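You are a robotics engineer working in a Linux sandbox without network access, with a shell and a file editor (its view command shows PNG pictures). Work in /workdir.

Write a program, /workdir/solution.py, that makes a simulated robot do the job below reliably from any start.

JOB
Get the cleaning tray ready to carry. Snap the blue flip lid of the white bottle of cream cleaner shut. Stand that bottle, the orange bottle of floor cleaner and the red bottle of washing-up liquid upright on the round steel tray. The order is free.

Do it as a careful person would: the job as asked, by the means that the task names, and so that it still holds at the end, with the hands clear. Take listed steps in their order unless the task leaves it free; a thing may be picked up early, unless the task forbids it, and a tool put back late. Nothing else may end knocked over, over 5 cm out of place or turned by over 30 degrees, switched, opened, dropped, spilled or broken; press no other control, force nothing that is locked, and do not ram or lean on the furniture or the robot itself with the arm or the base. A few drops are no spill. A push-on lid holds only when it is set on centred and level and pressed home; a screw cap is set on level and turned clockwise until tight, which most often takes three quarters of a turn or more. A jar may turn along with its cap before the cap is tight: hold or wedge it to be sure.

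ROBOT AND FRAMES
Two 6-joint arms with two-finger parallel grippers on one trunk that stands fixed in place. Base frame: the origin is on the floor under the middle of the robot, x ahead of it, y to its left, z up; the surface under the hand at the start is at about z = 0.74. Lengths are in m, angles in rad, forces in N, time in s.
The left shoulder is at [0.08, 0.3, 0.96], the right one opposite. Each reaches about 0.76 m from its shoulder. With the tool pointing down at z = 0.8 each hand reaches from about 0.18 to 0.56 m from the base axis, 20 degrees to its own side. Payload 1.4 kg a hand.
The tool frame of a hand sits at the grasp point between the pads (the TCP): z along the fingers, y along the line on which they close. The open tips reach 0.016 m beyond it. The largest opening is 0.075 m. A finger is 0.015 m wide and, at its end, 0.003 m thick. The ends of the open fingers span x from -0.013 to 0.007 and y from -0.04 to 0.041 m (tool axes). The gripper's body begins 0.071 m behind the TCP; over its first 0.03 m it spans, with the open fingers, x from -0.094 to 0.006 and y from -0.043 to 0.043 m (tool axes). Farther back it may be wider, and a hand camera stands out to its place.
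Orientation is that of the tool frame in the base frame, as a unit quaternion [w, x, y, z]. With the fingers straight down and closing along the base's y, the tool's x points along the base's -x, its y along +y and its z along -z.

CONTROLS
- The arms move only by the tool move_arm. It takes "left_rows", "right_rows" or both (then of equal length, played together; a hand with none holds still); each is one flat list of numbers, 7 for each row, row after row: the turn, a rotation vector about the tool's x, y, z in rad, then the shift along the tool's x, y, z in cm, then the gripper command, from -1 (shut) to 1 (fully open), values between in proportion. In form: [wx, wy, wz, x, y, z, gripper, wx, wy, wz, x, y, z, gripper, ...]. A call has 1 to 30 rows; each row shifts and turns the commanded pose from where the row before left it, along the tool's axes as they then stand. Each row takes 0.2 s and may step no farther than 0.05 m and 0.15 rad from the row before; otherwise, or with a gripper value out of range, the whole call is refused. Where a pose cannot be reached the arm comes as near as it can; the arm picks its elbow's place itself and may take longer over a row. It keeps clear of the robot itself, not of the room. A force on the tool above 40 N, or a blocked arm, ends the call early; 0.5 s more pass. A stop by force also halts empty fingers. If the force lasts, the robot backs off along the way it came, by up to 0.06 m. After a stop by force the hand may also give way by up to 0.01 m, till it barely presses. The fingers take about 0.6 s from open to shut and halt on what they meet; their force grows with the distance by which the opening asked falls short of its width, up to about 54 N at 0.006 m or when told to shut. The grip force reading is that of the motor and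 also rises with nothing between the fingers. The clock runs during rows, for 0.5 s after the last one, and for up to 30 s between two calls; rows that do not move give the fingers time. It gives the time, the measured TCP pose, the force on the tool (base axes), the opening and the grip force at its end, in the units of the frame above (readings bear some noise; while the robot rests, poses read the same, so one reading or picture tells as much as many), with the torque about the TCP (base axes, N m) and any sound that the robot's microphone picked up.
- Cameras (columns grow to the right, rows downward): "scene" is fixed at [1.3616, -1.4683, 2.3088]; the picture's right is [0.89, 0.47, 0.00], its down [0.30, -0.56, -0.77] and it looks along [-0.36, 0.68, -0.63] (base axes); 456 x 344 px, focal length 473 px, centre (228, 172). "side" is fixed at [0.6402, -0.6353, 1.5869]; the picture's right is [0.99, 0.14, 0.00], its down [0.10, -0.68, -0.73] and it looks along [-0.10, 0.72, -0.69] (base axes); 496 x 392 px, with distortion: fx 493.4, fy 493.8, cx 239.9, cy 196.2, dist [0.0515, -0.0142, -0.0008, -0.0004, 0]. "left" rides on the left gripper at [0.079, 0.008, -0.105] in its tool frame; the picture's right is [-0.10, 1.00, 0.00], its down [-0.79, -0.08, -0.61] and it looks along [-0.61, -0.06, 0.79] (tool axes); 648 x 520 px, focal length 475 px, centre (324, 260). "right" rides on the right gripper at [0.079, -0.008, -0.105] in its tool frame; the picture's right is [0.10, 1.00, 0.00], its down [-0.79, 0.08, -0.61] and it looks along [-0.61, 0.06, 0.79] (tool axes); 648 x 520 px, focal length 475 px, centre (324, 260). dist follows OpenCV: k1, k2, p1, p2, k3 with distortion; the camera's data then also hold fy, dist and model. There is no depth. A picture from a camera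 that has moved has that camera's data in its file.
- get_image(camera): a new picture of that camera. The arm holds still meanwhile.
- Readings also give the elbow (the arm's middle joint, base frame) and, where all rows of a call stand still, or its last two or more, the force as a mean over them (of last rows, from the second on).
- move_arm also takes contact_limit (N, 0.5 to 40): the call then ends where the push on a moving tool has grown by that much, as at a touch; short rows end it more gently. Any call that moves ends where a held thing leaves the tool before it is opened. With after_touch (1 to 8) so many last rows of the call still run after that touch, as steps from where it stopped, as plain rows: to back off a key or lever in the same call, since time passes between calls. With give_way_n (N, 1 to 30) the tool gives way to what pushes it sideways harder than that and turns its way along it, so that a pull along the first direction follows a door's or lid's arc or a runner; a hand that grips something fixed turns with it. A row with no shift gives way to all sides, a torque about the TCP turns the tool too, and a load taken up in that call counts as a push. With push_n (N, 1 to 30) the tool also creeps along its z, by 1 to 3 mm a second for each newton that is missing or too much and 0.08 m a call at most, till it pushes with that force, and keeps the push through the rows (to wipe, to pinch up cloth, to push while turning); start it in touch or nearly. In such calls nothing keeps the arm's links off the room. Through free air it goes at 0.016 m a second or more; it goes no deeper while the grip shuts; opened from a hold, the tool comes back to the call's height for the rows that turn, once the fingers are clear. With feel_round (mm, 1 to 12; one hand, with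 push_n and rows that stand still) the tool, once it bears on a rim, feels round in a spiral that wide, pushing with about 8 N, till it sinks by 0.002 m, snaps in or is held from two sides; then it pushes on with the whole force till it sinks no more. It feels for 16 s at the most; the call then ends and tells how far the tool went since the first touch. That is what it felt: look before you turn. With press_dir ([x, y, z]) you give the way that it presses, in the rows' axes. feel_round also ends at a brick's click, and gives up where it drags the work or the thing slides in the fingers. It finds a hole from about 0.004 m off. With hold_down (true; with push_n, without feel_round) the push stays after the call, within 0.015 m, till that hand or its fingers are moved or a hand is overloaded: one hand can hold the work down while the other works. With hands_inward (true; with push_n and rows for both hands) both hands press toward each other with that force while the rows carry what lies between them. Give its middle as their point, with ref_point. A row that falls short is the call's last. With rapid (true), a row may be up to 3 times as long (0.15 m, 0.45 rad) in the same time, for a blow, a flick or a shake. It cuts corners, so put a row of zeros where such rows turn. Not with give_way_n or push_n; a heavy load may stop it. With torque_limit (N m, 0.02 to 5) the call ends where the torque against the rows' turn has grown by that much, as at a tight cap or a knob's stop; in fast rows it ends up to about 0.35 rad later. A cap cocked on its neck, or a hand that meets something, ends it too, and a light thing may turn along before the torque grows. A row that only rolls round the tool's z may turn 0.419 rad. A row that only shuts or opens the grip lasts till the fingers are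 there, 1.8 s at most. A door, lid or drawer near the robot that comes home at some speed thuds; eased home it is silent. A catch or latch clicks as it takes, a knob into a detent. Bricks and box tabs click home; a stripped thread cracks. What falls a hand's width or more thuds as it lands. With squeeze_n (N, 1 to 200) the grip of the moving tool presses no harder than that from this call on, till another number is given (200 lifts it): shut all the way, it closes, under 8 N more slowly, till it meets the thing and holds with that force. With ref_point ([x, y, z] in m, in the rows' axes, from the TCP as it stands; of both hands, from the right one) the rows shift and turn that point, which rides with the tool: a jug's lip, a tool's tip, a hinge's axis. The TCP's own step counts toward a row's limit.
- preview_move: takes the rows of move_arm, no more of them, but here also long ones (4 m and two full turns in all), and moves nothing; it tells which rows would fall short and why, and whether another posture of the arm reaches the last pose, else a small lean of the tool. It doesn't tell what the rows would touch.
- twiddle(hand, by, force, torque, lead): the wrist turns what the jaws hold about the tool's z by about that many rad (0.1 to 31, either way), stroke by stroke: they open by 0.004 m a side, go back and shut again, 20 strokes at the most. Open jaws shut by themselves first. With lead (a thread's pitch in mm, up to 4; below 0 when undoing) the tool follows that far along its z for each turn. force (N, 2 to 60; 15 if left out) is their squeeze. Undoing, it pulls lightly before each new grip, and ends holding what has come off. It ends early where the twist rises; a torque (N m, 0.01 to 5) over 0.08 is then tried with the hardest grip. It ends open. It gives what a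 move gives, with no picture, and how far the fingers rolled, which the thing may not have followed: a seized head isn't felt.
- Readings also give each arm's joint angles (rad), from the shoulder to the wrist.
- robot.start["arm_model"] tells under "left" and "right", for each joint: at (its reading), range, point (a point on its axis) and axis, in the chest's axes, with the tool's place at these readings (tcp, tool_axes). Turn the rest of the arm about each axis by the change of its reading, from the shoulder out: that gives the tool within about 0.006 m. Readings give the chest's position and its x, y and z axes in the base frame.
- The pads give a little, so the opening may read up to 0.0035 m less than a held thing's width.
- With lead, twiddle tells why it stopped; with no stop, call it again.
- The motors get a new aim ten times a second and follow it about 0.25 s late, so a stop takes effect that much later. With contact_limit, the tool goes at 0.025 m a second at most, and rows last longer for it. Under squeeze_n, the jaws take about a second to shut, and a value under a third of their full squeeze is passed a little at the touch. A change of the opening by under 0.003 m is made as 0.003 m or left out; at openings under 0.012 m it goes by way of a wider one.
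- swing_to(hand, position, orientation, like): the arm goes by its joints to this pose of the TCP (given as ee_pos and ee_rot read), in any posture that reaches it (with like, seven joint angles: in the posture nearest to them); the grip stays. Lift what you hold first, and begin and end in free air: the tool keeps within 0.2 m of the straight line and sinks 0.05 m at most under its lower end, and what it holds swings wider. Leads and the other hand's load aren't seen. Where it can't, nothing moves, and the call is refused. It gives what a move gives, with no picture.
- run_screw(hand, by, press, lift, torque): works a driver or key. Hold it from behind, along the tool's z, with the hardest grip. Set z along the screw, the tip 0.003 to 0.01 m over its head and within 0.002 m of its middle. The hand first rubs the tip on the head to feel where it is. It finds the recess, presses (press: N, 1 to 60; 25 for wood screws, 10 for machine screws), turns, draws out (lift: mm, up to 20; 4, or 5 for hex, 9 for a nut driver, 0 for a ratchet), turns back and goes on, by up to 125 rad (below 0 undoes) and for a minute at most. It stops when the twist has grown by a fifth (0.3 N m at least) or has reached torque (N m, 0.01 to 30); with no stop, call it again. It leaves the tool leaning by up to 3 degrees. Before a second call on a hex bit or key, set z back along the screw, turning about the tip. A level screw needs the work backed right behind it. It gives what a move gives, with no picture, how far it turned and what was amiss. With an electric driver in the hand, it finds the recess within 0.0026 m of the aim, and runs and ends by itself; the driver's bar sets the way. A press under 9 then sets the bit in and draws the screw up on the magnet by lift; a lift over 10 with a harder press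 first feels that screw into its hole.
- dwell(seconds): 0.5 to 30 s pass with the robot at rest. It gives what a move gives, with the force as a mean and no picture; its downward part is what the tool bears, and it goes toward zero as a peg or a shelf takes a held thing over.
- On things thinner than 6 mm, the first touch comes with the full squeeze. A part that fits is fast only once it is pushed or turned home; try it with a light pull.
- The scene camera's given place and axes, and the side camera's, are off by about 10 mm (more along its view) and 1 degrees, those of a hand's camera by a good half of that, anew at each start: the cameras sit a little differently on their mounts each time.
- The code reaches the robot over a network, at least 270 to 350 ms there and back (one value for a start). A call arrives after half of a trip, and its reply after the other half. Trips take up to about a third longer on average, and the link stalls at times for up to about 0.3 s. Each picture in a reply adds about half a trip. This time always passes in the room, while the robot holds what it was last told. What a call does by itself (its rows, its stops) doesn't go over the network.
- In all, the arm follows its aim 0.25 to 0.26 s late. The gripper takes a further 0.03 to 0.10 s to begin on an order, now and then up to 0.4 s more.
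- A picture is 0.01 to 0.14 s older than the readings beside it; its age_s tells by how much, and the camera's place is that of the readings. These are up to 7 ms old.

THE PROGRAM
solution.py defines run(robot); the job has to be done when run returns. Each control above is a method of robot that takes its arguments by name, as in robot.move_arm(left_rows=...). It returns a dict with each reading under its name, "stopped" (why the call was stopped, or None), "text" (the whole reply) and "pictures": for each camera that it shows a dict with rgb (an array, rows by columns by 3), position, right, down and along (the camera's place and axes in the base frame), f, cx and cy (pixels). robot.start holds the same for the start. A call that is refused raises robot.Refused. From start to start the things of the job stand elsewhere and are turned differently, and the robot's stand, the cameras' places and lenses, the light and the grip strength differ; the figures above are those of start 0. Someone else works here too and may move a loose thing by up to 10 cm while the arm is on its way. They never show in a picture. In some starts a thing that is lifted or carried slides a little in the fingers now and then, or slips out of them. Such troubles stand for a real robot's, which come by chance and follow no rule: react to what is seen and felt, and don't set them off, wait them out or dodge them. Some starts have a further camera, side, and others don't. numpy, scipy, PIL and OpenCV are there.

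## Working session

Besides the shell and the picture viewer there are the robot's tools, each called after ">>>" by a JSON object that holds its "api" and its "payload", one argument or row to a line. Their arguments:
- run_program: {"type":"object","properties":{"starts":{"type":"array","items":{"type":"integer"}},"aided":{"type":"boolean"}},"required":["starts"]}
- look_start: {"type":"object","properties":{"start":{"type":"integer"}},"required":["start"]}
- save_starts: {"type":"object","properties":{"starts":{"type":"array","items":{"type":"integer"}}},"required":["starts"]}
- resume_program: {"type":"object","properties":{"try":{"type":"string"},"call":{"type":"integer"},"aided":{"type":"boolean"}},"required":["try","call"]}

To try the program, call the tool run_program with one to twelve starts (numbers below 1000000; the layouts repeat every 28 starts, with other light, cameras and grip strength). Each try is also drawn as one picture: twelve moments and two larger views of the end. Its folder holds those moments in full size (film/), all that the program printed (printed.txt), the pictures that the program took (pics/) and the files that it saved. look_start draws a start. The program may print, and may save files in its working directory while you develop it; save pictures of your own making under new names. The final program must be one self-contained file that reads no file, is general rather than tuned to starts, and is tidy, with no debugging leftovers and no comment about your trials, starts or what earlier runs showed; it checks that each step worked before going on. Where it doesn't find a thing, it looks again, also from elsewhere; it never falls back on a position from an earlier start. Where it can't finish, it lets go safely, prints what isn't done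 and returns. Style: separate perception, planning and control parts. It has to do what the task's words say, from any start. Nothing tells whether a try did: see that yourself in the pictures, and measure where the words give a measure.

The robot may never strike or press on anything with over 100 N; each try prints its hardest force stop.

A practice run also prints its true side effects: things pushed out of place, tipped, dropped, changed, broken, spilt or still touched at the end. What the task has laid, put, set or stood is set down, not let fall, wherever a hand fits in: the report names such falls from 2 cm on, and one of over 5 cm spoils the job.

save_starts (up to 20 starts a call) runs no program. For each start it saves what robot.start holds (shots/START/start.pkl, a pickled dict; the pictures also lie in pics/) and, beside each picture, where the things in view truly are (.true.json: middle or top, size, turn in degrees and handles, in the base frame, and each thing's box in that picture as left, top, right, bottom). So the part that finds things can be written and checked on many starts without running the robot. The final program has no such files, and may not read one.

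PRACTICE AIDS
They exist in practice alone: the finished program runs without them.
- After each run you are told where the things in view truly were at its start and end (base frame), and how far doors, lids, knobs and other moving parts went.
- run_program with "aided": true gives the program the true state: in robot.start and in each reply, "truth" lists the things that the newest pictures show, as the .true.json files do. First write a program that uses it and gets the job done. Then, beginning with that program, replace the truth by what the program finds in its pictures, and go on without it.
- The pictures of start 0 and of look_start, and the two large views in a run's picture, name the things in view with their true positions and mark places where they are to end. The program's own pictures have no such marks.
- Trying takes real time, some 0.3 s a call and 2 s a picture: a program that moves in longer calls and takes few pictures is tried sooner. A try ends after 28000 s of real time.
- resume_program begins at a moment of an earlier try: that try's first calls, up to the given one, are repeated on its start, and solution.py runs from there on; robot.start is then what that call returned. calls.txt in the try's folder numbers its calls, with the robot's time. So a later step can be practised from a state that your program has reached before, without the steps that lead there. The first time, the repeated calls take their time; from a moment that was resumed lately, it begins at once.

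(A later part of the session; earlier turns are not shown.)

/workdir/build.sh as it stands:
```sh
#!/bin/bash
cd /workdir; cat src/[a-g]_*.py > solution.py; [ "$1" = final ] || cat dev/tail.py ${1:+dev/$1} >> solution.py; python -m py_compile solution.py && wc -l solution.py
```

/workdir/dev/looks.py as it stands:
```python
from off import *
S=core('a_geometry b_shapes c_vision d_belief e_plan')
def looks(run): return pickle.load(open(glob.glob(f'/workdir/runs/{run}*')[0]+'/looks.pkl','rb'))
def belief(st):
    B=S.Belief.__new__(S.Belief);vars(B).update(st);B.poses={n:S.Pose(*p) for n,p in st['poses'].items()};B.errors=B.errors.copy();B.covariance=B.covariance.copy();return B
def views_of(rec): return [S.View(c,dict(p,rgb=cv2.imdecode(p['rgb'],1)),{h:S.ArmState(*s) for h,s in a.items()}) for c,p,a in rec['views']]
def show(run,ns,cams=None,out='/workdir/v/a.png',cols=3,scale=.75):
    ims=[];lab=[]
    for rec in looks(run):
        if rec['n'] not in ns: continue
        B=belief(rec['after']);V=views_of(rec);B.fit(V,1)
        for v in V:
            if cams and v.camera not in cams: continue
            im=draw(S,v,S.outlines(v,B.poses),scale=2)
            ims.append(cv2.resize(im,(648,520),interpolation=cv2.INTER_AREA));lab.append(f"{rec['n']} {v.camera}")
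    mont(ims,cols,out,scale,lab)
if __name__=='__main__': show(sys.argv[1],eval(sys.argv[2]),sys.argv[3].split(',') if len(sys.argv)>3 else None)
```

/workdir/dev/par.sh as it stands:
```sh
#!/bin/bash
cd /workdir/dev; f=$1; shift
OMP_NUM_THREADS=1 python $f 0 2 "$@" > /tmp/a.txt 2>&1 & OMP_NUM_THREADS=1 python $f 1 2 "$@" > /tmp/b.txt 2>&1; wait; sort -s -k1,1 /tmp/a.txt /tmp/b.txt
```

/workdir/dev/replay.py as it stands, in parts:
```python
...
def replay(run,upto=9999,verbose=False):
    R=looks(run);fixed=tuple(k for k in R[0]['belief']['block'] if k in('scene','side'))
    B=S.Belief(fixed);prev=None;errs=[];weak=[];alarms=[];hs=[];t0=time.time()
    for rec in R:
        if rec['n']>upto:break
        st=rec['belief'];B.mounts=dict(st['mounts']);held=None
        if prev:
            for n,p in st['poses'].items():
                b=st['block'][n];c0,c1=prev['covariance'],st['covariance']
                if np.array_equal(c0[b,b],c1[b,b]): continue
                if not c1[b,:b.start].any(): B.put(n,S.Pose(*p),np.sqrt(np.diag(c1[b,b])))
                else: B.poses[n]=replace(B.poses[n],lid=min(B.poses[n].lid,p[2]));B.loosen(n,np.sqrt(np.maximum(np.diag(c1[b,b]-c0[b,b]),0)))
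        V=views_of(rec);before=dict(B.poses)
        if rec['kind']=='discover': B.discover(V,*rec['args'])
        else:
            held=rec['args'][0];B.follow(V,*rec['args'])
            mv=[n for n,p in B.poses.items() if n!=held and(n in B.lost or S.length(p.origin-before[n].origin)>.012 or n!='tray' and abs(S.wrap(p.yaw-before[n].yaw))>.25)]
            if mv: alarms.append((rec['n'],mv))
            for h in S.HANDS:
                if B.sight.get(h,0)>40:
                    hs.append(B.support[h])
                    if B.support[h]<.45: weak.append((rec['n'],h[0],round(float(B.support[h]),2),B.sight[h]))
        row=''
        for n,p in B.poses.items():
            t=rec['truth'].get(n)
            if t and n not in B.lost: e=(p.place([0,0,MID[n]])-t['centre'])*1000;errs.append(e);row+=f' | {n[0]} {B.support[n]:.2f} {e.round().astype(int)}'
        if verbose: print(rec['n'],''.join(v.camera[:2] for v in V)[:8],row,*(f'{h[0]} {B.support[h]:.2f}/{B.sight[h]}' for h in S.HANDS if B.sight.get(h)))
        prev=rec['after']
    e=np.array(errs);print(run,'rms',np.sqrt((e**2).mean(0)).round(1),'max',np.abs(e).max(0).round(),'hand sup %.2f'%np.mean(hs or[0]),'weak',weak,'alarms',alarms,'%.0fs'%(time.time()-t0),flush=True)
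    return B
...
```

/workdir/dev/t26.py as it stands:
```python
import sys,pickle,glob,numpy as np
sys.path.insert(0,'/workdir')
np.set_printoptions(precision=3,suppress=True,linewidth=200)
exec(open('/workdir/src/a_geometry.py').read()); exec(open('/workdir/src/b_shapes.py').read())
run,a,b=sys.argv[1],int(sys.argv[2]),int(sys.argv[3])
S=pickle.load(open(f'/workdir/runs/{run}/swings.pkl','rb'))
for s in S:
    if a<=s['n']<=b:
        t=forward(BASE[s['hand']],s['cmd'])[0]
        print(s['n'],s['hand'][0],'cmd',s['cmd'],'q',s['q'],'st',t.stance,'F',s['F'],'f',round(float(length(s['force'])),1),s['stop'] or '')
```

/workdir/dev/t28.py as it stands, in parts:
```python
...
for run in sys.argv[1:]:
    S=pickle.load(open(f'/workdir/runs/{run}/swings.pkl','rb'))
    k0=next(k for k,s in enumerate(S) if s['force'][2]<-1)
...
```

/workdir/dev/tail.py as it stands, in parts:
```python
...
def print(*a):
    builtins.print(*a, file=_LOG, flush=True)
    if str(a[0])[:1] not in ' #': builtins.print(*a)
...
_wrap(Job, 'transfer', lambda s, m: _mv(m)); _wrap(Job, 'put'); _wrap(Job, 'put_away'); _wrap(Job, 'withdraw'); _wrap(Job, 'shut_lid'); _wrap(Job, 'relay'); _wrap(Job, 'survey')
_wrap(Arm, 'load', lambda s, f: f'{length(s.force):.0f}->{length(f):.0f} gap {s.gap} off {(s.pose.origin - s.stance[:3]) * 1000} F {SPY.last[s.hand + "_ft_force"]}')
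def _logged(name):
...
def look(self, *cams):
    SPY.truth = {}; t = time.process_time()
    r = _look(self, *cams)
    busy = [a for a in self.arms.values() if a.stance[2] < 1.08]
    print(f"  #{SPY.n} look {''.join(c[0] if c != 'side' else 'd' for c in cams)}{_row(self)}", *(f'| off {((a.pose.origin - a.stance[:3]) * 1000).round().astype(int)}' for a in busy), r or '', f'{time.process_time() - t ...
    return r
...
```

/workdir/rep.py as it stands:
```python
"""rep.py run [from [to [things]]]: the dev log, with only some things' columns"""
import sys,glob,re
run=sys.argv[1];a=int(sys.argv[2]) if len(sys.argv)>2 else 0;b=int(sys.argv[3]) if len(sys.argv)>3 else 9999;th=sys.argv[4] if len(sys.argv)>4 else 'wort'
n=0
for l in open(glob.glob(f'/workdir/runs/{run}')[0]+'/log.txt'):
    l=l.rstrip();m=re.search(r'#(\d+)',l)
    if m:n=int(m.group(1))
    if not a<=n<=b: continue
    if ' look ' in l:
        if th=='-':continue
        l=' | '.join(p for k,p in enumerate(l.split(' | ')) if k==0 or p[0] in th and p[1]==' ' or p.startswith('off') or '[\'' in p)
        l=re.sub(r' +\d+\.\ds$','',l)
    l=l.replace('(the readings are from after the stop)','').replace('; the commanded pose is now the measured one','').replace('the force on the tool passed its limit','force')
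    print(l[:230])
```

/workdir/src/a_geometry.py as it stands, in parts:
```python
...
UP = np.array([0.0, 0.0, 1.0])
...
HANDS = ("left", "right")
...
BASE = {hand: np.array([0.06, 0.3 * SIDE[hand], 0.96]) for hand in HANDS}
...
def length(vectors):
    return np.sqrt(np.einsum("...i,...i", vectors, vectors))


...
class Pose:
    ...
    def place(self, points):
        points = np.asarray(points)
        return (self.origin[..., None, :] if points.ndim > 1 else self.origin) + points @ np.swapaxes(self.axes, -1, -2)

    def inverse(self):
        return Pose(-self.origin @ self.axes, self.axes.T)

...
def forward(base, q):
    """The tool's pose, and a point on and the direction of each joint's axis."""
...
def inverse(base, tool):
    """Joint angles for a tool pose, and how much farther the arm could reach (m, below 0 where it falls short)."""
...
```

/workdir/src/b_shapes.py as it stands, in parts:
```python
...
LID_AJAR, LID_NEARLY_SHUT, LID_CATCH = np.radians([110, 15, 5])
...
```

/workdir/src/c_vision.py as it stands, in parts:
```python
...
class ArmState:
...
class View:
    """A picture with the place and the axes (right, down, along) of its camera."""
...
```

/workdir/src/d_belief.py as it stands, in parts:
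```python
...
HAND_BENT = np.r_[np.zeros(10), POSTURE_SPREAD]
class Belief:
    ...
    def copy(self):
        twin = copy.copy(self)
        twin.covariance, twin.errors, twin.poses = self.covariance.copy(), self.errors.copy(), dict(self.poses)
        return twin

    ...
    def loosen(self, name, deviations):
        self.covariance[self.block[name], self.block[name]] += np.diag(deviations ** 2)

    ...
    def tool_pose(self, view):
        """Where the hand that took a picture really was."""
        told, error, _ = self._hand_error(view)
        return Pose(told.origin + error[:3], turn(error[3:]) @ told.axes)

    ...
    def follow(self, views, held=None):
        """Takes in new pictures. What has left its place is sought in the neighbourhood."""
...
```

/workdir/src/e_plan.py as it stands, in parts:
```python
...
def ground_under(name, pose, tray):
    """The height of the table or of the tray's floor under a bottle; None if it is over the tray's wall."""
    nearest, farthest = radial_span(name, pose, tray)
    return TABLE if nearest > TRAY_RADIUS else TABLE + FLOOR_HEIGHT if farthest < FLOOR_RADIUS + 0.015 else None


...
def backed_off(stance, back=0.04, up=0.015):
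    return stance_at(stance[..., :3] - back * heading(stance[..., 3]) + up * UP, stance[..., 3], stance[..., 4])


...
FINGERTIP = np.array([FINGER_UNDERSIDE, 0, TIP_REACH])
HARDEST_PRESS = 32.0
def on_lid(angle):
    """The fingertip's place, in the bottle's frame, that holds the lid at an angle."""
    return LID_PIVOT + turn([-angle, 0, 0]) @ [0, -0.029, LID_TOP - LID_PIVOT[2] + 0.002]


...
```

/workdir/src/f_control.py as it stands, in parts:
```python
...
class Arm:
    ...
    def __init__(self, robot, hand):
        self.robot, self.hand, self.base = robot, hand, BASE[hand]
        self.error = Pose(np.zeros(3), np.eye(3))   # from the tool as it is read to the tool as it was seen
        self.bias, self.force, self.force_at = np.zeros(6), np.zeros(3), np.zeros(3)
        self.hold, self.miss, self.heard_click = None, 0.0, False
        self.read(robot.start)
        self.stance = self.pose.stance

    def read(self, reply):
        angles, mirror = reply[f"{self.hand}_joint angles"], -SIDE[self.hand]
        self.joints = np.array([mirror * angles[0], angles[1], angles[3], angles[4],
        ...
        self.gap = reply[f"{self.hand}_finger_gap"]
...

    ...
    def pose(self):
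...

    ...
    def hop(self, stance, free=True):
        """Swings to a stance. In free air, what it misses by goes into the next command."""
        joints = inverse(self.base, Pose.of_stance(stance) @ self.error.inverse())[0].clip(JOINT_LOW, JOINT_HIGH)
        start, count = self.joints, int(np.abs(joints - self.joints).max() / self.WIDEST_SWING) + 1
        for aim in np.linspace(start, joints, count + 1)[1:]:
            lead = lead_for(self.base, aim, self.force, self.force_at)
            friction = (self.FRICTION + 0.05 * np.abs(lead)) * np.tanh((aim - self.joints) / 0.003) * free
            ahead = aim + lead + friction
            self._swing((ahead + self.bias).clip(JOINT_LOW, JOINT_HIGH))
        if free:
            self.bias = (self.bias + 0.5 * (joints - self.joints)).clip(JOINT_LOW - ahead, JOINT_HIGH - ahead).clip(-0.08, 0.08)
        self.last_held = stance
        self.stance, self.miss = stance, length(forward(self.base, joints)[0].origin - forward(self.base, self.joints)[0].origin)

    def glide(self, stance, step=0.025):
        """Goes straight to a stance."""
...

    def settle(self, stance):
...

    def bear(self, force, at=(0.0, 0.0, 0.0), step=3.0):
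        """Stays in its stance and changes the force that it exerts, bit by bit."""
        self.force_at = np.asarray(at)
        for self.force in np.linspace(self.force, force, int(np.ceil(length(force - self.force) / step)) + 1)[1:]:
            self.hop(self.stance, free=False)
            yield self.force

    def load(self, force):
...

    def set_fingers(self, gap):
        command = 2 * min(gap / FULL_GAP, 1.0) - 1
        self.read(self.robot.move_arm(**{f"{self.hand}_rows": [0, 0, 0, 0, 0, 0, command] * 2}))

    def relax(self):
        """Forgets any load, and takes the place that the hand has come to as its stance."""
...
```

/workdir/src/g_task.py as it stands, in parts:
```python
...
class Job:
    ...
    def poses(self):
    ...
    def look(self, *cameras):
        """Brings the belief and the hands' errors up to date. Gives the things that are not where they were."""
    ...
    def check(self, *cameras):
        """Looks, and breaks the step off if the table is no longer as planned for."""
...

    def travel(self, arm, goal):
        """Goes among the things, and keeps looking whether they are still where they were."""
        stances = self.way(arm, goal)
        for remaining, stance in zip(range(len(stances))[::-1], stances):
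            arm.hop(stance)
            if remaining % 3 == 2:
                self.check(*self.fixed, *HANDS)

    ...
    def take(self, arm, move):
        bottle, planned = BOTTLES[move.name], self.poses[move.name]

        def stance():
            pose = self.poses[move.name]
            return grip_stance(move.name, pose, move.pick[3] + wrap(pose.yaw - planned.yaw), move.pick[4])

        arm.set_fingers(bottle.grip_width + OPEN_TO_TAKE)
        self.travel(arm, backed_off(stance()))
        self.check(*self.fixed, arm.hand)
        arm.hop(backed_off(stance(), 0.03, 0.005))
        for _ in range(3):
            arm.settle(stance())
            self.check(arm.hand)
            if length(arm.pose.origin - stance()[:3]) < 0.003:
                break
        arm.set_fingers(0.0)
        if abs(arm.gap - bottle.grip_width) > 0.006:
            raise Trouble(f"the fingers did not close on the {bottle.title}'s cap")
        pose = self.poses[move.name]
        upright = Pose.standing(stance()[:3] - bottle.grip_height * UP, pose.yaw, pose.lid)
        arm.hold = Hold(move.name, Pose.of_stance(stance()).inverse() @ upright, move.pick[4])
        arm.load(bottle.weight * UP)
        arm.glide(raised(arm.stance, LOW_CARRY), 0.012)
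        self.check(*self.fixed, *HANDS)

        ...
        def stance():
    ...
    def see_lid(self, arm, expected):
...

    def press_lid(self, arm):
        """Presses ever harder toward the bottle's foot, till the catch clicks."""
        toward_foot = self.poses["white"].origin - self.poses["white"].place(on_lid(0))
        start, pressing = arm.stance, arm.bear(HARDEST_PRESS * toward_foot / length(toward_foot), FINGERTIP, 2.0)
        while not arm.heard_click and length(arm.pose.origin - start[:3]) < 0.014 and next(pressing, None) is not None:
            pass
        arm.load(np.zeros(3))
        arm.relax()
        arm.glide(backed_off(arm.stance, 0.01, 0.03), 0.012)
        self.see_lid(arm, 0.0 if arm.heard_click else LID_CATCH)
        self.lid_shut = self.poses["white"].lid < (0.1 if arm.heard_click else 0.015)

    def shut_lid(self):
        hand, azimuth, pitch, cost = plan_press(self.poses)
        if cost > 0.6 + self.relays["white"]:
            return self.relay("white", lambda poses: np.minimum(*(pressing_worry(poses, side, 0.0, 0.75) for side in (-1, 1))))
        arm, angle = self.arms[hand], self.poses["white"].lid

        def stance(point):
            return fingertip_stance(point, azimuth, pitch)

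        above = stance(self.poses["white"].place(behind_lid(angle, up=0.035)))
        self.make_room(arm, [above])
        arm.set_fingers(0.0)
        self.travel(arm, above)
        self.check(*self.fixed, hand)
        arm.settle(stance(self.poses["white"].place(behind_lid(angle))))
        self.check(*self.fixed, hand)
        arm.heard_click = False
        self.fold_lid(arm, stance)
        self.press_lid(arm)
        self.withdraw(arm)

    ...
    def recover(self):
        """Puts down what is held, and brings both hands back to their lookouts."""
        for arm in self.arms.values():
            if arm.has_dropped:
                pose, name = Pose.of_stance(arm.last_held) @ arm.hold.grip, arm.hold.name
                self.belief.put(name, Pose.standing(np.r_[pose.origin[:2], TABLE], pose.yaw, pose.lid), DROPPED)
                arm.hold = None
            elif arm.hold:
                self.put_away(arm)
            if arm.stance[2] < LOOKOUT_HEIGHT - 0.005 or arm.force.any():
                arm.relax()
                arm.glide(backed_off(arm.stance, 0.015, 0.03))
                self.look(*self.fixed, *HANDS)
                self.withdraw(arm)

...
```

```bash
cd /workdir/dev; cat > t31.py <<'EOF'
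from replay import *
import json
np.set_printoptions(precision=1,suppress=True,linewidth=200)
def pic(run,n,cam):
    b=f'/workdir/runs/{run}/pics/{n:03d}_{cam}';return dict(json.load(open(b+'.json')),rgb=cv2.imread(b+'.png')[:,:,::-1])
for run,n0,n1 in eval(sys.argv[3])[int(sys.argv[1])::2]:
    B=replay(run,n0);rec=[r for r in looks(run) if r['n']<=n0][-1];arms={h:S.ArmState(*s) for h,s in rec['views'][0][2].items()}
    W=[s for s in pickle.load(open(f'/workdir/runs/{run}/swings.pkl','rb')) if n0<s['n']<n1];h=W[0]['hand'];t0=None
    files=sorted(glob.glob(f'/workdir/runs/{run}/pics/*_{h}.png'));nums=[int(f.split('/')[-1][:3]) for f in files]
    J=S.forward(S.BASE[h],W[0]['q']);Jv=np.cross(J[2],J[0].place(S.FINGERTIP)-J[1]).T;C=Jv@np.diag(1/S.STIFFNESS)@Jv.T*1000
    A=B.poses['white'].axes;C=A.T@C@A;print(run,'compliance',C.ravel(),'z fixed',(C[:2,:2]-np.outer(C[:2,2],C[2,:2])/C[2,2]).ravel())
    for s in W[::2]:
        k=min(n for n in nums if n>s['n']);arms=dict(arms);arms[h]=S.ArmState(s['q'],0.)
        V=[S.View(h,pic(run,k,h),arms),S.View('scene',pic(run,k-1,'scene'),arms)]
        B.loosen(h,.7*S.HAND_BENT);B.follow(V);P=B.poses['white']
        true=P.inverse().place(B.tool_pose(V[0]).place(S.FINGERTIP));read=S.forward(S.BASE[h],s['q'])[0].place(S.FINGERTIP)@A
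        if t0 is None:t0=read-true
        print(run,s['n'],'f %.0f'%S.length(s['force']),'seen',true*1000,'read',(read-t0)*1000,'sup %.2f'%B.support[h],B.sight[h])
EOF
./par.sh t31.py "[('029_start24',118,150),('029_start20',282,320)]"; ls ../runs/029_start24/pics | sed -n '60,70p'
```

```text
                                                                      ~~~~^^^^^^^^^^^
                                                                      ~~~~^^^^^^^^^^^
                                                  ~~~^^^^^^^^^^^^^^^^^
                                                  ~~~^^^^^^^^^^^^^^^^^
    V=[S.View(h,pic(run,k,h),arms),S.View('scene',pic(run,k-1,'scene'),arms)]
    V=[S.View(h,pic(run,k,h),arms),S.View('scene',pic(run,k-1,'scene'),arms)]
    b=f'/workdir/runs/{run}/pics/{n:03d}_{cam}';return dict(json.load(open(b+'.json')),rgb=cv2.imread(b+'.png')[:,:,::-1])
    b=f'/workdir/runs/{run}/pics/{n:03d}_{cam}';return dict(json.load(open(b+'.json')),rgb=cv2.imread(b+'.png')[:,:,::-1])
  File "/workdir/dev/t31.py", line 14, in <module>
  File "/workdir/dev/t31.py", line 5, in pic
  File "/workdir/dev/t31.py", line 14, in <module>
  File "/workdir/dev/t31.py", line 5, in pic
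029_start20 rms [1.3 2.6 0.6] max [2. 4. 1.] hand sup 0.76 weak [] alarms [] 32s
029_start20 compliance [ 4.2  0.9  4.1  0.9  8.3 -1.2  4.1 -1.2 10.1] z fixed [2.5 1.4 1.4 8.2]
029_start24 rms [3.5 3.3 0.6] max [5. 5. 1.] hand sup 0.77 weak [] alarms [] 22s
029_start24 compliance [ 2.  -1.7 -3.5 -1.7  9.7 -0.5 -3.5 -0.5 14.4] z fixed [ 1.1 -1.8 -1.8  9.7]
FileNotFoundError: [Errno 2] No such file or directory: '/workdir/runs/029_start24/pics/126_scene.json'
FileNotFoundError: [Errno 2] No such file or directory: '/workdir/runs/029_start20/pics/290_scene.json'
Traceback (most recent call last):
Traceback (most recent call last):
095_side.png
096_right.json
096_right.png
105_scene.json
105_scene.png
106_side.json
106_side.png
107_right.json
107_right.png
115_scene.json
115_scene.png
```

```bash
cd /workdir; ls runs/029_start24/pics | grep png | awk -F_ '$1>=110 && $1<=160' | tr '\n' ' '; echo; sed -n 112,128p runs/029_start24/calls.txt | tr '\n' ';'; echo; ls runs/029_start20/pics | grep png | awk -F_ '$1>=275 && $1<=325' | tr '\n' ' '
```

```text
115_scene.png 116_side.png 117_right.png 125_scene.png 126_side.png 127_right.png 132_scene.png 133_side.png 134_right.png 135_scene.png 136_right.png 138_scene.png 139_right.png 141_scene.png 142_right.png 144_scene.png 145_right.png 147_scene.png 148_right.png 150_scene.png 151_right.png 153_scene.png 154_right.png 156_scene.png 157_right.png 159_scene.png 160_right.png 
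112 125.7 s swing_to;113 126.7 s swing_to;114 127.7 s swing_to;115 129.0 s dwell;116 129.3 s get_image;117 129.8 s get_image;118 130.2 s get_image;119 131.0 s get_image;120 131.5 s get_image;121 132.7 s swing_to;122 132.9 s get_image;123 133.4 s get_image;124 134.6 s swing_to;125 134.9 s get_image;126 135.4 s get_image;127 136.5 s swing_to;128 136.8 s get_image;
276_scene.png 277_side.png 278_left.png 279_right.png 283_scene.png 284_side.png 285_left.png 289_scene.png 290_side.png 291_left.png 298_scene.png 299_side.png 300_left.png 301_scene.png 302_left.png 304_scene.png 305_left.png 307_scene.png 308_left.png 310_scene.png 311_left.png 313_scene.png 314_left.png 316_scene.png 317_left.png 319_scene.png 320_left.png 322_scene.png 323_left.png 325_scene.png 
```

```bash
cd /workdir/dev; sed -i "s/for run,n0,n1 in/for run,n0,n1,off in/; s/k=min(n for n in nums if n>s\['n'\])/k=s['n']+2+off/" t31.py; ./par.sh t31.py "[('029_start24',118,150,16),('029_start20',282,320,18)]"
```

```text
029_start20 rms [1.3 2.6 0.6] max [2. 4. 1.] hand sup 0.76 weak [] alarms [] 31s
029_start20 compliance [ 4.2  0.9  4.1  0.9  8.3 -1.2  4.1 -1.2 10.1] z fixed [2.5 1.4 1.4 8.2]
029_start20 285 f 2 seen [  1.3  -6.9 218.8] read [  1.3  -6.9 218.8] sup 0.67 93
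029_start20 291 f 6 seen [  0.8  -5.3 217.5] read [  0.2  -5.8 215.9] sup 0.63 92
029_start20 297 f 10 seen [  0.6   0.2 217.4] read [ -0.5  -1.3 213.5] sup 0.65 92
029_start20 303 f 14 seen [ -1.2   4.2 217.5] read [ -3.6   2.  211.1] sup 0.62 91
029_start20 309 f 18 seen [ -1.6   9.4 216.8] read [ -4.7   6.3 208.2] sup 0.58 91
029_start20 315 f 22 seen [ -2.5  14.8 215. ] read [ -7.2  11.8 203.9] sup 0.53 91
029_start24 rms [3.5 3.3 0.6] max [5. 5. 1.] hand sup 0.77 weak [] alarms [] 21s
029_start24 compliance [ 2.  -1.7 -3.5 -1.7  9.7 -0.5 -3.5 -0.5 14.4] z fixed [ 1.1 -1.8 -1.8  9.7]
029_start24 121 f 2 seen [  2.5  -8.1 217.3] read [  2.5  -8.1 217.3] sup 0.72 104
029_start24 127 f 6 seen [  1.8  -5.5 216.8] read [  2.   -5.5 214.7] sup 0.76 103
029_start24 133 f 10 seen [  0.5  -0.7 216.1] read [  2.   -2.  210.3] sup 0.77 103
029_start24 139 f 14 seen [ -1.3   7.3 214.9] read [  1.5   5.  206.4] sup 0.74 102
029_start24 145 f 18 seen [ -3.   13.7 215.3] read [  1.9  11.4 201.2] sup 0.77 107
```

```bash
cd /workdir && python rep.py 028_start25 130 300 r | cut -c1-200 | head -40; grep -h -B3 "left the tool" runs/02[5-8]*/log.txt | grep -v look | cut -c1-150
```

```text
  #131 look sdl | r s0.69/223 7,-1,1 y-1 | off [-1  0 -1]
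#131 t=146 withdraw
  #141 look sdlr | r s0.75/351 7,-2,1 y-1
   plan_deliveries ['white', np.False_, 0.51] 6s
#141 t=155 transfer white right pick [ 0.438 -0.091  0.942  0.65   0.122] place [ 0.778 -0.116  0.946  0.186  0.122] worry 0.00 0.01
  #155 look sdlr | r s0.69/280 7,-2,1 y-1 | off [-1 -2 -6]
  #161 look sdr | r s0.68/224 6,-2,1 y-1 | off [0 0 1]
  #166 look r | r s0.00/0 6,-2,1 y-1 | off [-1 -1 -1]
#167 t=190 load 0->6 gap 0.043 off [-0.633 -1.249 -0.739] F [-2.4, -1.9, 0.9]
  #177 look sdlr | r s0.70/279 6,-2,1 y-1 | off [-2  1 -4]
#177 t=197 put
  #184 look sdlr | r s0.69/279 6,-2,1 y-1 | off [0 2 2]
  #192 look sdlr | r s0.70/308 6,-2,1 y-1 | off [ 0 -1 -1]
  #200 look sdlr | r s0.69/278 6,-1,1 y-1 | off [ 0  0 -1]
  #207 look sdlr | r s0.69/279 6,-1,1 y-1 | off [ 1  2 -1]
  #215 look sdlr | r s0.70/279 6,-1,1 y-1 | off [ 0  1 -3]
#218 t=236 load 6->0 gap 0.043 off [1.099 0.067 5.987] F [3.0, 0.5, -3.7]
#224 t=243 withdraw
  #236 look sdlr | r s0.70/279 6,-1,1 y-1
   plan_deliveries ['orange', np.False_, 0.74] 2s
#236 t=253 transfer orange right pick [0.603 0.093 0.981 0.466 0.275] place [ 0.757 -0.219  0.984  0.197  0.275] worry 0.04 0.00
  #249 look sdlr | r s0.77/385 6,-1,1 y-0 | off [ 0  0 -3]
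  #255 look sdr | r s0.72/261 6,-1,1 y-0 | off [-1 -1  0]
  #260 look r | r s0.73/18 6,-1,1 y-1 | off [-1  1  1]
#261 t=283 load 0->10 gap 0.038 off [0.022 0.874 0.052] F [-5.3, -5.2, 0.2]
  #272 look sdlr | r s0.74/351 6,-1,1 y-0 | off [ -1   0 -13]
#272 t=291 put
  #279 look sdlr | r s0.76/404 6,-1,1 y-0 | off [-2  3 -7]
  #287 look sdlr | r s0.75/350 6,-1,1 y-0 | off [ 0 -6 -1]
  #295 look sdlr | r s0.75/350 6,-1,1 y-0 | off [ 1 -1  4]
#367 t=386 put 
   #376 !! ['stopped (left hand): the held thing left the tool; the commanded pose is now the measured one']
Trouble: the left arm stopped: stopped (left hand): the held thing left the tool; the commanded pose is now the measured one.
--
#164 t=203 load 0->6 gap 0.0422 off [ 1.233  0.933 -1.007] F [-2.0, -0.2, 1.6]
#174 t=210 put 
   #175 !! ['stopped (right hand): the held thing left the tool; the commanded pose is now the measured one']
Trouble: the right arm stopped: stopped (right hand): the held thing left the tool; the commanded pose is now the measured one.
--
#521 t=587 load 0->10 gap 0.0382 off [ 0.127  0.144 -0.768] F [-3.0, -1.2, 1.4]
   #527 !! ['stopped (right hand): the held thing left the tool; the commanded pose is now the measured one']
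Trouble: the right arm stopped: stopped (right hand): the held thing left the tool; the commanded pose is now the measured one.
--
#278 t=289 put 
   #286 !! ['stopped (left hand): the held thing left the tool; the commanded pose is now the measured one']
Trouble: the left arm stopped: stopped (left hand): the held thing left the tool; the commanded pose is now the measured one.
--
#374 t=417 load 0->6 gap 0.0425 off [ 0.279 -0.544 -0.439] F [-3.1, 0.8, 1.3]
   #378 !! ['stopped (right hand): the held thing left the tool; the commanded pose is now the measured one']
--
#423 t=471 load 0->6 gap 0.0423 off [ 0.393  0.995 -0.931] F [-0.9, -0.7, -0.1]
   #428 !! ['stopped (right hand): the held thing left the tool; the commanded pose is now the measured one']
--
#232 t=271 load 0->10 gap 0.0384 off [-0.493  0.684 -1.492] F [-2.7, 0.0, -0.2]
   #238 !! ['stopped (left hand): the held thing left the tool; the commanded pose is now the measured one']
--
#264 t=295 load 0->6 gap 0.0421 off [-0.87  -0.739 -3.801] F [0.7, -0.3, 1.0]
Trouble: the bottle slipped out.
   #275 !! ['stopped (left hand): the held thing left the tool; the commanded pose is now the measured one']
--
#470 t=482 put 
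   #479 !! ['stopped (right hand): the held thing left the tool; the commanded pose is now the measured one']
```

View /workdir/runs/028_start25/film.png

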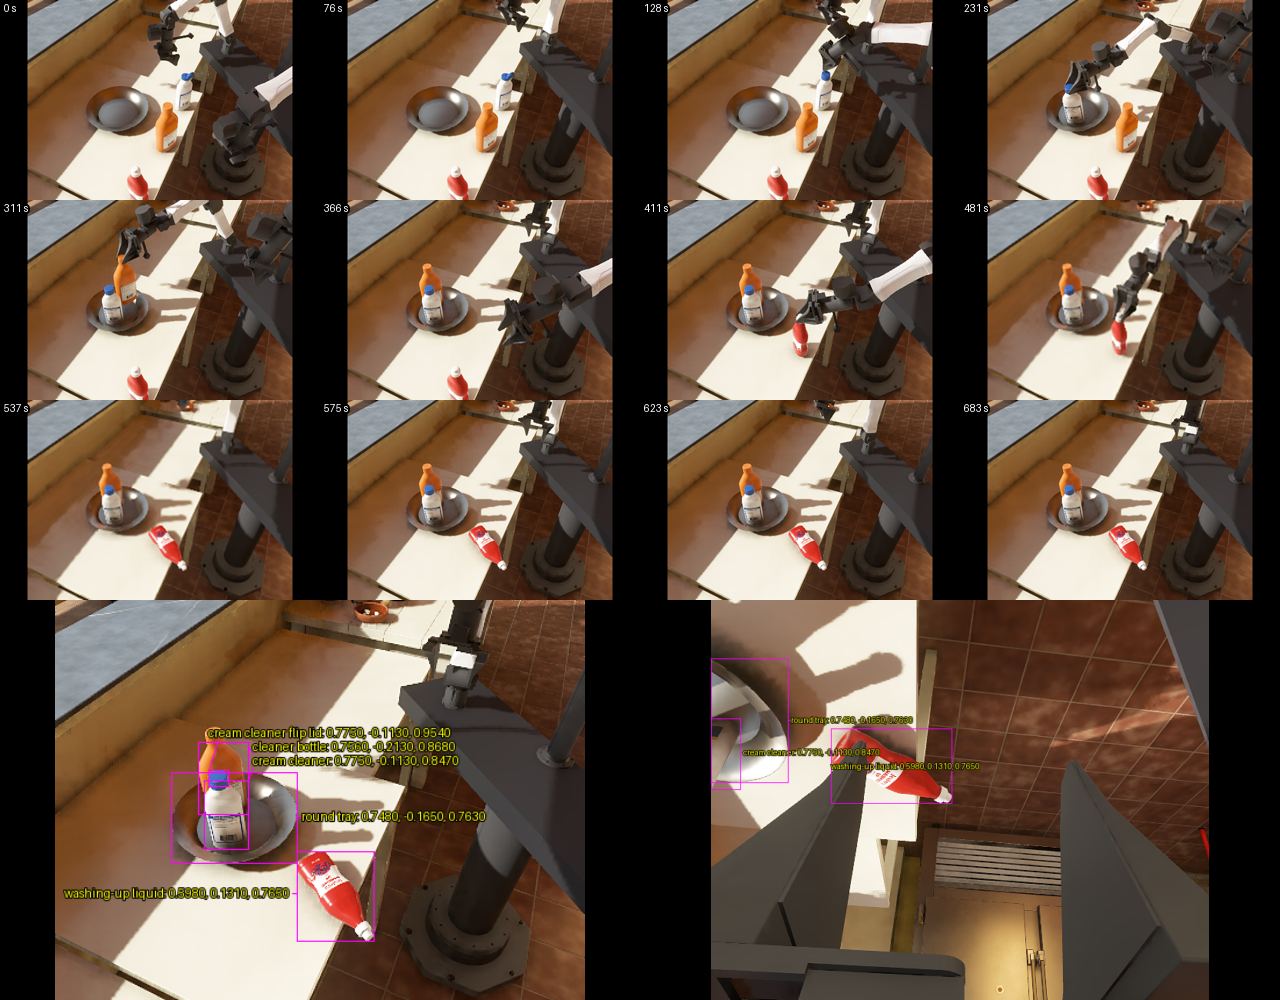

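```bash
cd /workdir && python rep.py 028_start25 455 500 rt | cut -c1-200 | head -20; python dev/t26.py 028_start25 460 481 | cut -c1-200; cat dev/mock.py
```

```text
  #455 look r | r s0.67/126 5,-2,-1 y-1 | t s0.00/0 5,-3,-1 | off [-1  2 -4]
  #460 look r | r s0.66/124 5,-3,-1 y-1 | t s0.00/0 5,-3,-1 | off [1 1 3]
#461 t=476 load 0->5 gap 0.029 off [0.772 1.335 2.842] F [0.4, 0.4, -0.7]
  #470 look sdlr | r s0.60/346 6,-2,1 y-1 | t s0.85/310 5,-3,-1 | off [-1  0 -4]
#470 t=482 put
  #478 look sdlr | r s0.64/293 6,-3,0 y-0 t2/2 | t s0.85/289 5,-3,-1 | off [-6  0  1]
   #479 !! ['stopped (right hand): the held thing left the tool']
Trouble: the bottle slipped out.
  #486 look sdlr | r s0.00/0 30,-128,88 y67 t0/90 | t s0.85/310 4,-3,-1 | off [8 1 7] ['red']
#486 t=497 withdraw
  #497 look sdlr | r s0.00/0 30,-128,88 y67 t0/90 | t s0.84/397 4,-3,-1 ['red']
#497 t=510 survey
462 r cmd [ 0.607  1.037  0.797 -0.035  0.051 -0.063] q [ 0.611  1.07   0.808  0.014  0.046 -0.061] st [0.651 0.118 0.992 0.671 0.227] F [8.1, 7.0, -1.6] f 2.7 
463 r cmd [ 0.607  1.013  0.781 -0.093  0.052 -0.064] q [ 0.607  1.07   0.808  0.01   0.053 -0.063] st [0.655 0.121 1.029 0.667 0.131] F [-4.6, -3.7, -4.0] f 5.4 
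464 r cmd [ 0.608  0.999  0.737 -0.04   0.05  -0.066] q [ 0.607  1.068  0.785  0.058  0.051 -0.065] st [0.653 0.119 1.048 0.665 0.126] F [-1.7, -0.6, -6.7] f 5.4 
465 r cmd [ 0.608  0.998  0.693  0.004  0.054 -0.062] q [ 0.609  1.063  0.744  0.091  0.051 -0.065] st [0.652 0.119 1.06  0.668 0.123] F [-0.2, 0.4, -7.9] f 5.4 
471 r cmd [ 0.623  0.833  1.012 -0.168 -0.209  0.026] q [ 0.618  0.902  1.019 -0.038 -0.206  0.021] st [0.647 0.08  1.06  0.412 0.104] F [13.7, 7.9, -4.7] f 5.4 
472 r cmd [ 0.571  0.708  1.212 -0.236 -0.189  0.015] q [ 0.572  0.77   1.225 -0.106 -0.187  0.017] st [0.643 0.038 1.063 0.382 0.111] F [13.7, 8.2, -5.3] f 5.4 
473 r cmd [ 0.537  0.614  1.274 -0.176 -0.186  0.015] q [ 0.539  0.674  1.293 -0.077 -0.183  0.016] st [0.636 0.008 1.079 0.35  0.139] F [7.3, 4.9, -4.9] f 5.4 
479 r cmd [ 0.467  0.662  1.145 -0.051 -0.153  0.011] q [ 0.473  0.682  1.187  0.026 -0.152  0.012] st [ 0.661 -0.025  1.082  0.315  0.183] F [2.9, 2.6, 2.0] f 5.4 stopped (right hand): the held thing
480 r cmd [ 0.479  0.637  1.191  0.07  -0.161  0.005] q [ 0.476  0.656  1.189  0.066 -0.155  0.012] st [ 0.641 -0.028  1.05   0.325  0.322] F [9.2, 4.0, 1.0] f 0.0 
481 r cmd [ 0.482  0.596  1.178  0.106 -0.164  0.005] q [ 0.478  0.607  1.189  0.089 -0.157  0.012] st [ 0.634 -0.03   1.073  0.324  0.306] F [0.7, 0.0, -1.4] f 0.0 
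"""an offline stand-in for the robot: ideal soft arms, flat-shaded pictures, scripted troubles"""
from off import *
from t15 import poses_of
import time
S=core('a_geometry b_shapes c_vision d_belief e_plan f_control g_task')
np.set_printoptions(precision=3,suppress=True,linewidth=200)
COL=dict(white=(225,225,215),orange=(230,130,30),red=(200,30,30),blue=(30,70,170))
class Mock:
    class Refused(Exception):pass
    def __init__(s,k,events=(),side=True):
        s.P={n:S.Pose(p.origin,p.axes,S.LID_AJAR*(n=='white')) for n,p in poses_of(k).items()}
        st=pickle.load(open(f'/workdir/shots/{k}/start.pkl','rb'));s.cams={c:dict(p,dist=None) for c,p in st['pictures'].items() if side or c!='side'}
        s.q={};s.gap={h:.075 for h in S.HANDS};s.held=None;s.n=0;s.events=list(events);s.mount={};s.notes=[];s.cmd={};s.since=0
        for h in S.HANDS:
            a,m=st[f'{h}_joint angles'],-S.SIDE[h];s.q[h]=s.cmd[h]=np.array([m*a[0],a[1],a[3],a[4],m*(np.pi/2-a[5]),m*a[6]])
            p=s.cams[h];s.mount[h]=s.tool(h).inverse()@S.Pose(np.array(p['position']),np.array([p['right'],p['down'],p['along']]).T)
        s.start=dict(s.reply(),pictures=s.cams)
    def tool(s,h): return S.forward(S.BASE[h],s.q[h])[0]
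    def reply(s,text='',stopped=None):
        r=dict(text=text,stopped=stopped,time_s=s.n)
        for h,q in s.q.items():
            m=-S.SIDE[h];r[f'{h}_joint angles']=[m*q[0],q[1],0,q[2],q[3],np.pi/2-m*q[4],m*q[5]];r[f'{h}_finger_gap']=s.gap[h];r[f'{h}_ft_force']=[0,0,0]
        return r
    def note(s,x):
        if not s.notes or s.notes[-1][1]!=x: s.notes.append((s.n,x))
    def ground(s,p):
        r=S.length((p-s.P['tray'].origin)[...,:2]);return .74+np.where(r<.15,np.interp(r,[.098,.15],[.004,.044]),0)
    def sunk(s,n,pose):
        pts=pose.place(np.vstack(S.BODY_PIECES[n]));return (s.ground(pts)-pts[:,2]).max()
    def solve(s,h):
        cmd=s.cmd[h];b=S.BASE[h];text='';q0=s.q[h];near=S.length(s.tool(h).origin-s.P['white'].place(S.LID_PIVOT))<.07
        def at(f,where=(0,0,0)):
            q=cmd
            for _ in range(3):q=cmd-S.lead_for(b,q,f*S.UP,where)
            return q-np.clip(q-q0,-S.Arm.FRICTION,S.Arm.FRICTION)
        if s.held and s.held[0]==h:
            _,n,g=s.held;w=S.BOTTLES[n].weight
            for f in np.arange(w,-40,-.1):
                s.q[h]=at(f);s.P[n]=s.tool(h)@g
                if s.sunk(n,s.P[n])<=0:break
            if f<-8:s.note(f'pressed {n}')
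        else:
            s.q[h]=at(0);W=s.P['white'];tip=lambda:W.inverse().place(s.tool(h).place(S.FINGERTIP))-S.LID_PIVOT
            t=tip()
            if s.gap[h]<.005 and near and W.tilt<.1:
                for f in np.arange(0,-40,-.5):
                    s.q[h]=at(f,S.FINGERTIP);t=tip();r=S.length(t[1:]);a=np.arctan2(t[2],-t[1])%(2*np.pi)-np.arcsin(min(.0107/r,1))
                    if a>.08 and a<4:break
                    if t[2]>.02:break
                if r<.042 or f<0:
                    lid=min(W.lid,a)
                    if f<-11 and lid>0:lid=0;text='heard: click'
                    s.P['white']=S.replace(W,lid=lid)
        sph=S.arm_spheres(b,s.q[h],s.gap[h])
        for n in S.BOTTLES:
            if s.held and s.held[1]==n:continue
            k=slice(16,None) if S.length(s.tool(h).origin-s.P[n].place(S.UP*.22))<.07 else slice(None)
            if S.gap_to_bottle(n,s.P[n],(sph[0][k],sph[1][k]))<-.003:s.note(f'{h} HIT {n}')
            if s.held and s.P[s.held[1]].tilt<.3 and S.gap_to_bottle(n,s.P[n],S.footprint(s.held[1],s.P[s.held[1]]))<-.002:s.note(f'load HIT {n}')
        if (sph[0][:,2]-sph[1]).min()<.738:s.note(f'{h} HIT table')
        return text
    def tick(s):
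        s.n+=1;s.since=s.since+1 if s.held else 0
        for e in list(s.events):
            if e(s):s.events.remove(e)
    def swing_to(s,hand,position,orientation,like):
        s.tick();a,m=like,-S.SIDE[hand];s.cmd[hand]=np.array([m*a[0],a[1],a[3],a[4],m*(np.pi/2-a[5]),m*a[6]]);return s.reply(s.solve(hand))
    def move_arm(s,**k):
        s.tick();h=[x for x in k if x.endswith('_rows')][0][:-5];g=(k[h+'_rows'][-1]+1)/2*.075
        if s.held and s.held[0]==h and g>s.gap[h]:
            n=s.held[1];p=s.P[n];s.held=None
            if s.sunk(n,p)<-.005 or .1<p.tilt<1.3:s.note(f'DROP {n} {s.sunk(n,p):.3f} tilt {p.tilt:.2f}')
            if p.tilt<.2:s.P[n]=S.Pose.standing([*p.origin[:2],s.ground(p.origin)],p.yaw,p.lid)
        if g==0:
            for n,b in S.BOTTLES.items():
                c=s.tool(h).inverse().place(s.P[n].place(b.grip_height*S.UP))
                if S.length(c)<.014 and s.gap[h]>b.grip_width:s.held=(h,n,s.tool(h).inverse()@s.P[n]);g=b.grip_width
        s.gap[h]=g;return s.reply()
    def dwell(s,seconds): s.tick();return s.reply()
    def get_image(s,camera):
        s.tick();p=dict(s.cams[camera])
        if camera in S.HANDS:
            c=s.tool(camera)@s.mount[camera];p.update(position=c.origin,right=c.axes[:,0],down=c.axes[:,1],along=c.axes[:,2])
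        v=S.View(camera,p,{});im=np.full((*v.size[::-1],3),(120,140,110),np.uint8)
        def fill(pts,col):
            if v.depth(pts).min()>.01:cv2.fillConvexPoly(im,np.rint(np.clip(S.Polygon(v,pts).corners,-9e3,9e3)*16).astype(np.int32),col,cv2.LINE_AA,4)
        for r,col in zip(S.TRAY_RINGS,((70,70,75),(150,140,140))):fill(s.P['tray'].place(r),col)
        for n in sorted(S.BOTTLES,key=lambda n:-S.length((s.P[n].origin-v.position)[:2])):
            for pcs,paint in ((S.BODY_PIECES[n],S.BOTTLES[n].paint),(S.CAP_PIECES[n]+(S.lid_pieces(s.P[n].lid) if n=='white' else []),S.BOTTLES[n].cap_paint)):
                for pc in pcs:fill(s.P[n].place(pc),COL[paint])
        if camera in S.HANDS:
            for pc in S.finger_pieces(s.gap[camera]):fill(s.tool(camera).place(pc),(25,25,25))
        p['rgb']=im;s.im=im;return dict(pictures={camera:p})
    def verdict(s):
        T=s.P['tray'];ok=s.P['white'].lid==0 and all(s.P[n].tilt<.1 and S.radial_span(n,s.P[n],T)[1]<.112 for n in S.BOTTLES) and not s.held
        return f"{'OK' if ok else 'FAIL'} calls {s.n} {s.notes}"
def shove(name,call,d,turn=0):
    def e(m):
        if m.n>=call and not (m.held and m.held[1]==name):p=m.P[name];m.P[name]=S.Pose.standing(p.origin+[*d,0],p.yaw+turn,p.lid);m.note(f'moved {name}');return True
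    return e
def lying(n,p,az,shift=(0,0)):
    z=S.heading(az);x=S.heading(az+np.pi/2);w=S.PROFILES[n][2][0]
    return S.Pose(np.array([p.origin[0]+shift[0],p.origin[1]+shift[1],.74+w]),np.stack([x,np.cross(z,x),z],1),p.lid)
def slip(after,name=None,fall=None):
    def e(m):
        if m.held and m.since>=after and name in (None,m.held[1]):
            h,n,_=m.held;p=m.P[n];m.held=None;m.gap[h]=0;m.solve(h);m.note(f'slip {n}')
            m.P[n]=S.Pose.standing([*p.origin[:2],m.ground(p.origin)],p.yaw,p.lid) if fall is None else lying(n,p,fall);return True
    return e
def play(k,events=(),side=True,tag=''):
    m=Mock(k,events,side);msgs=[];S.print=lambda *a:msgs.append(f'{m.n} {a[0]}');t=time.time();S.run(m);print(f'{k:02d}{tag}',m.verdict(),msgs,f'{time.time()-t:.0f}s',flush=True);return m
if __name__=='__main__':
    for args in eval(sys.argv[3])[int(sys.argv[1])::int(sys.argv[2])]: play(*args)
```

```bash
cd /workdir && python - <<'EOF'
p='src/g_task.py';s=open(p).read()
a=s.index("    def press_lid(self, arm):");b=s.index("    def shut_lid(self):")
s=s[:a]+'''    def press_lid(self, arm):
        """Presses ever harder till the catch clicks. The lid is slippery, so the fingertip is watched and steered."""
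        aim, steer, unloaded = arm.stance, np.zeros(3), (self.belief.copy(), arm.error)
        for force in np.arange(2.0, HARDEST_PRESS + 1, 3.0):
            arm.stance = aim + np.r_[steer, 0, 0]
            arm.load(-force * UP, FINGERTIP)
            if arm.heard_click:
                break
            self.belief.loosen(arm.hand, 0.5 * HAND_BENT)
            self.look(*self.fixed, arm.hand)
            slide = (arm.pose.place(FINGERTIP) - self.poses["white"].place(on_lid(0))) * [1, 1, 0]
            if length(slide) > 0.008 or self.poses["white"].tilt > 0.035 or "white" in self.belief.lost:
                break
            steer = steer - 0.6 * slide
            steer *= 0.009 / max(length(steer), 0.009)
        arm.stance = aim
        arm.load(np.zeros(3), FINGERTIP)
        self.belief, arm.error = unloaded
        arm.relax()
        arm.glide(backed_off(arm.stance, 0.01, 0.03), 0.012)
        self.see_lid(arm, 0.0 if arm.heard_click else LID_CATCH)
        self.lid_shut = self.poses["white"].lid < (0.1 if arm.heard_click else 0.015)

'''+s[b:]
s=s.replace('''            if remaining % 3 == 2:
                self.check(*self.fixed, *HANDS)''','''            if remaining % 3 == 2 and not self.over_tray_wall(arm):
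                self.check(*self.fixed, *HANDS)''')
s=s.replace('''    def travel(self, arm, goal):''','''    def over_tray_wall(self, arm):
        return arm.hold and ground_under(arm.hold.name, arm.pose @ arm.hold.grip, self.poses["tray"]) is None

    def travel(self, arm, goal):''')
s=s.replace('''            arm.settle(stance())
            self.check(arm.hand)''','''            arm.settle(stance())
            self.check(*self.fixed, arm.hand)''')
s=s.replace("arm.last_held","arm.reached")
open(p,'w').write(s)
p='src/f_control.py';s=open(p).read()
a=s.index("    def bear(self");b=s.index("    def set_fingers")
s=s[:a]+'''    def load(self, force, at=(0.0, 0.0, 0.0)):
        """Stays in its stance and changes the force that it exerts at a point of the tool, bit by bit."""
        self.force_at = np.asarray(at)
        for self.force in np.linspace(self.force, force, int(np.ceil(length(force - self.force) / 3.01)) + 1)[1:]:
            self.hop(self.stance, free=False)

'''+s[b:]
s=s.replace("        self.stance = self.pose.stance\n\n    def read","        self.stance = self.reached = self.pose.stance\n\n    def read")
s=s.replace('''        self.last_held = stance
        self.stance, self.miss = stance, length(forward(self.base, joints)[0].origin - forward(self.base, self.joints)[0].origin)''','''        self.stance = self.reached = stance
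        self.miss = length(forward(self.base, joints)[0].origin - forward(self.base, self.joints)[0].origin)''')
open(p,'w').write(s)
p='dev/tail.py';s=open(p).read()
s=s.replace("lambda s, f: f'{length(s.force)","lambda s, f, at=0: f'{length(s.force)")
s=s.replace("*(f'| off {((a.pose.origin - a.stance[:3]) * 1000).round().astype(int)}' for a in busy)","*(f'| off {((a.pose.origin - a.stance[:3]) * 1000).round().astype(int)} h{self.belief.support.get(a.hand, 0):.2f}' + (f\" tip {(self.poses['white'].inverse().place(a.pose.place(FINGERTIP)) * 1000).round(1)}\" if a.force[2] < 0 else '') for a in busy)")
open(p,'w').write(s)
EOF
cat > dev/px.py <<'EOF'
_shut = Job.shut_lid
def shut_lid(self):
    _shut(self)
    if self.lid_shut or SPY.n > 330: raise SystemExit
Job.shut_lid = shut_lid
_run2 = run
def run(robot):
    try: _run2(robot)
    except SystemExit: pass
EOF
./build.sh px.py; cd dev; ./par.sh mock.py "[(14,),(15,)]"
```

```text
1767 solution.py
14 OK calls 444 [] ['444 Done.'] 51s
15 OK calls 432 [] ['432 Done.'] 52s
```

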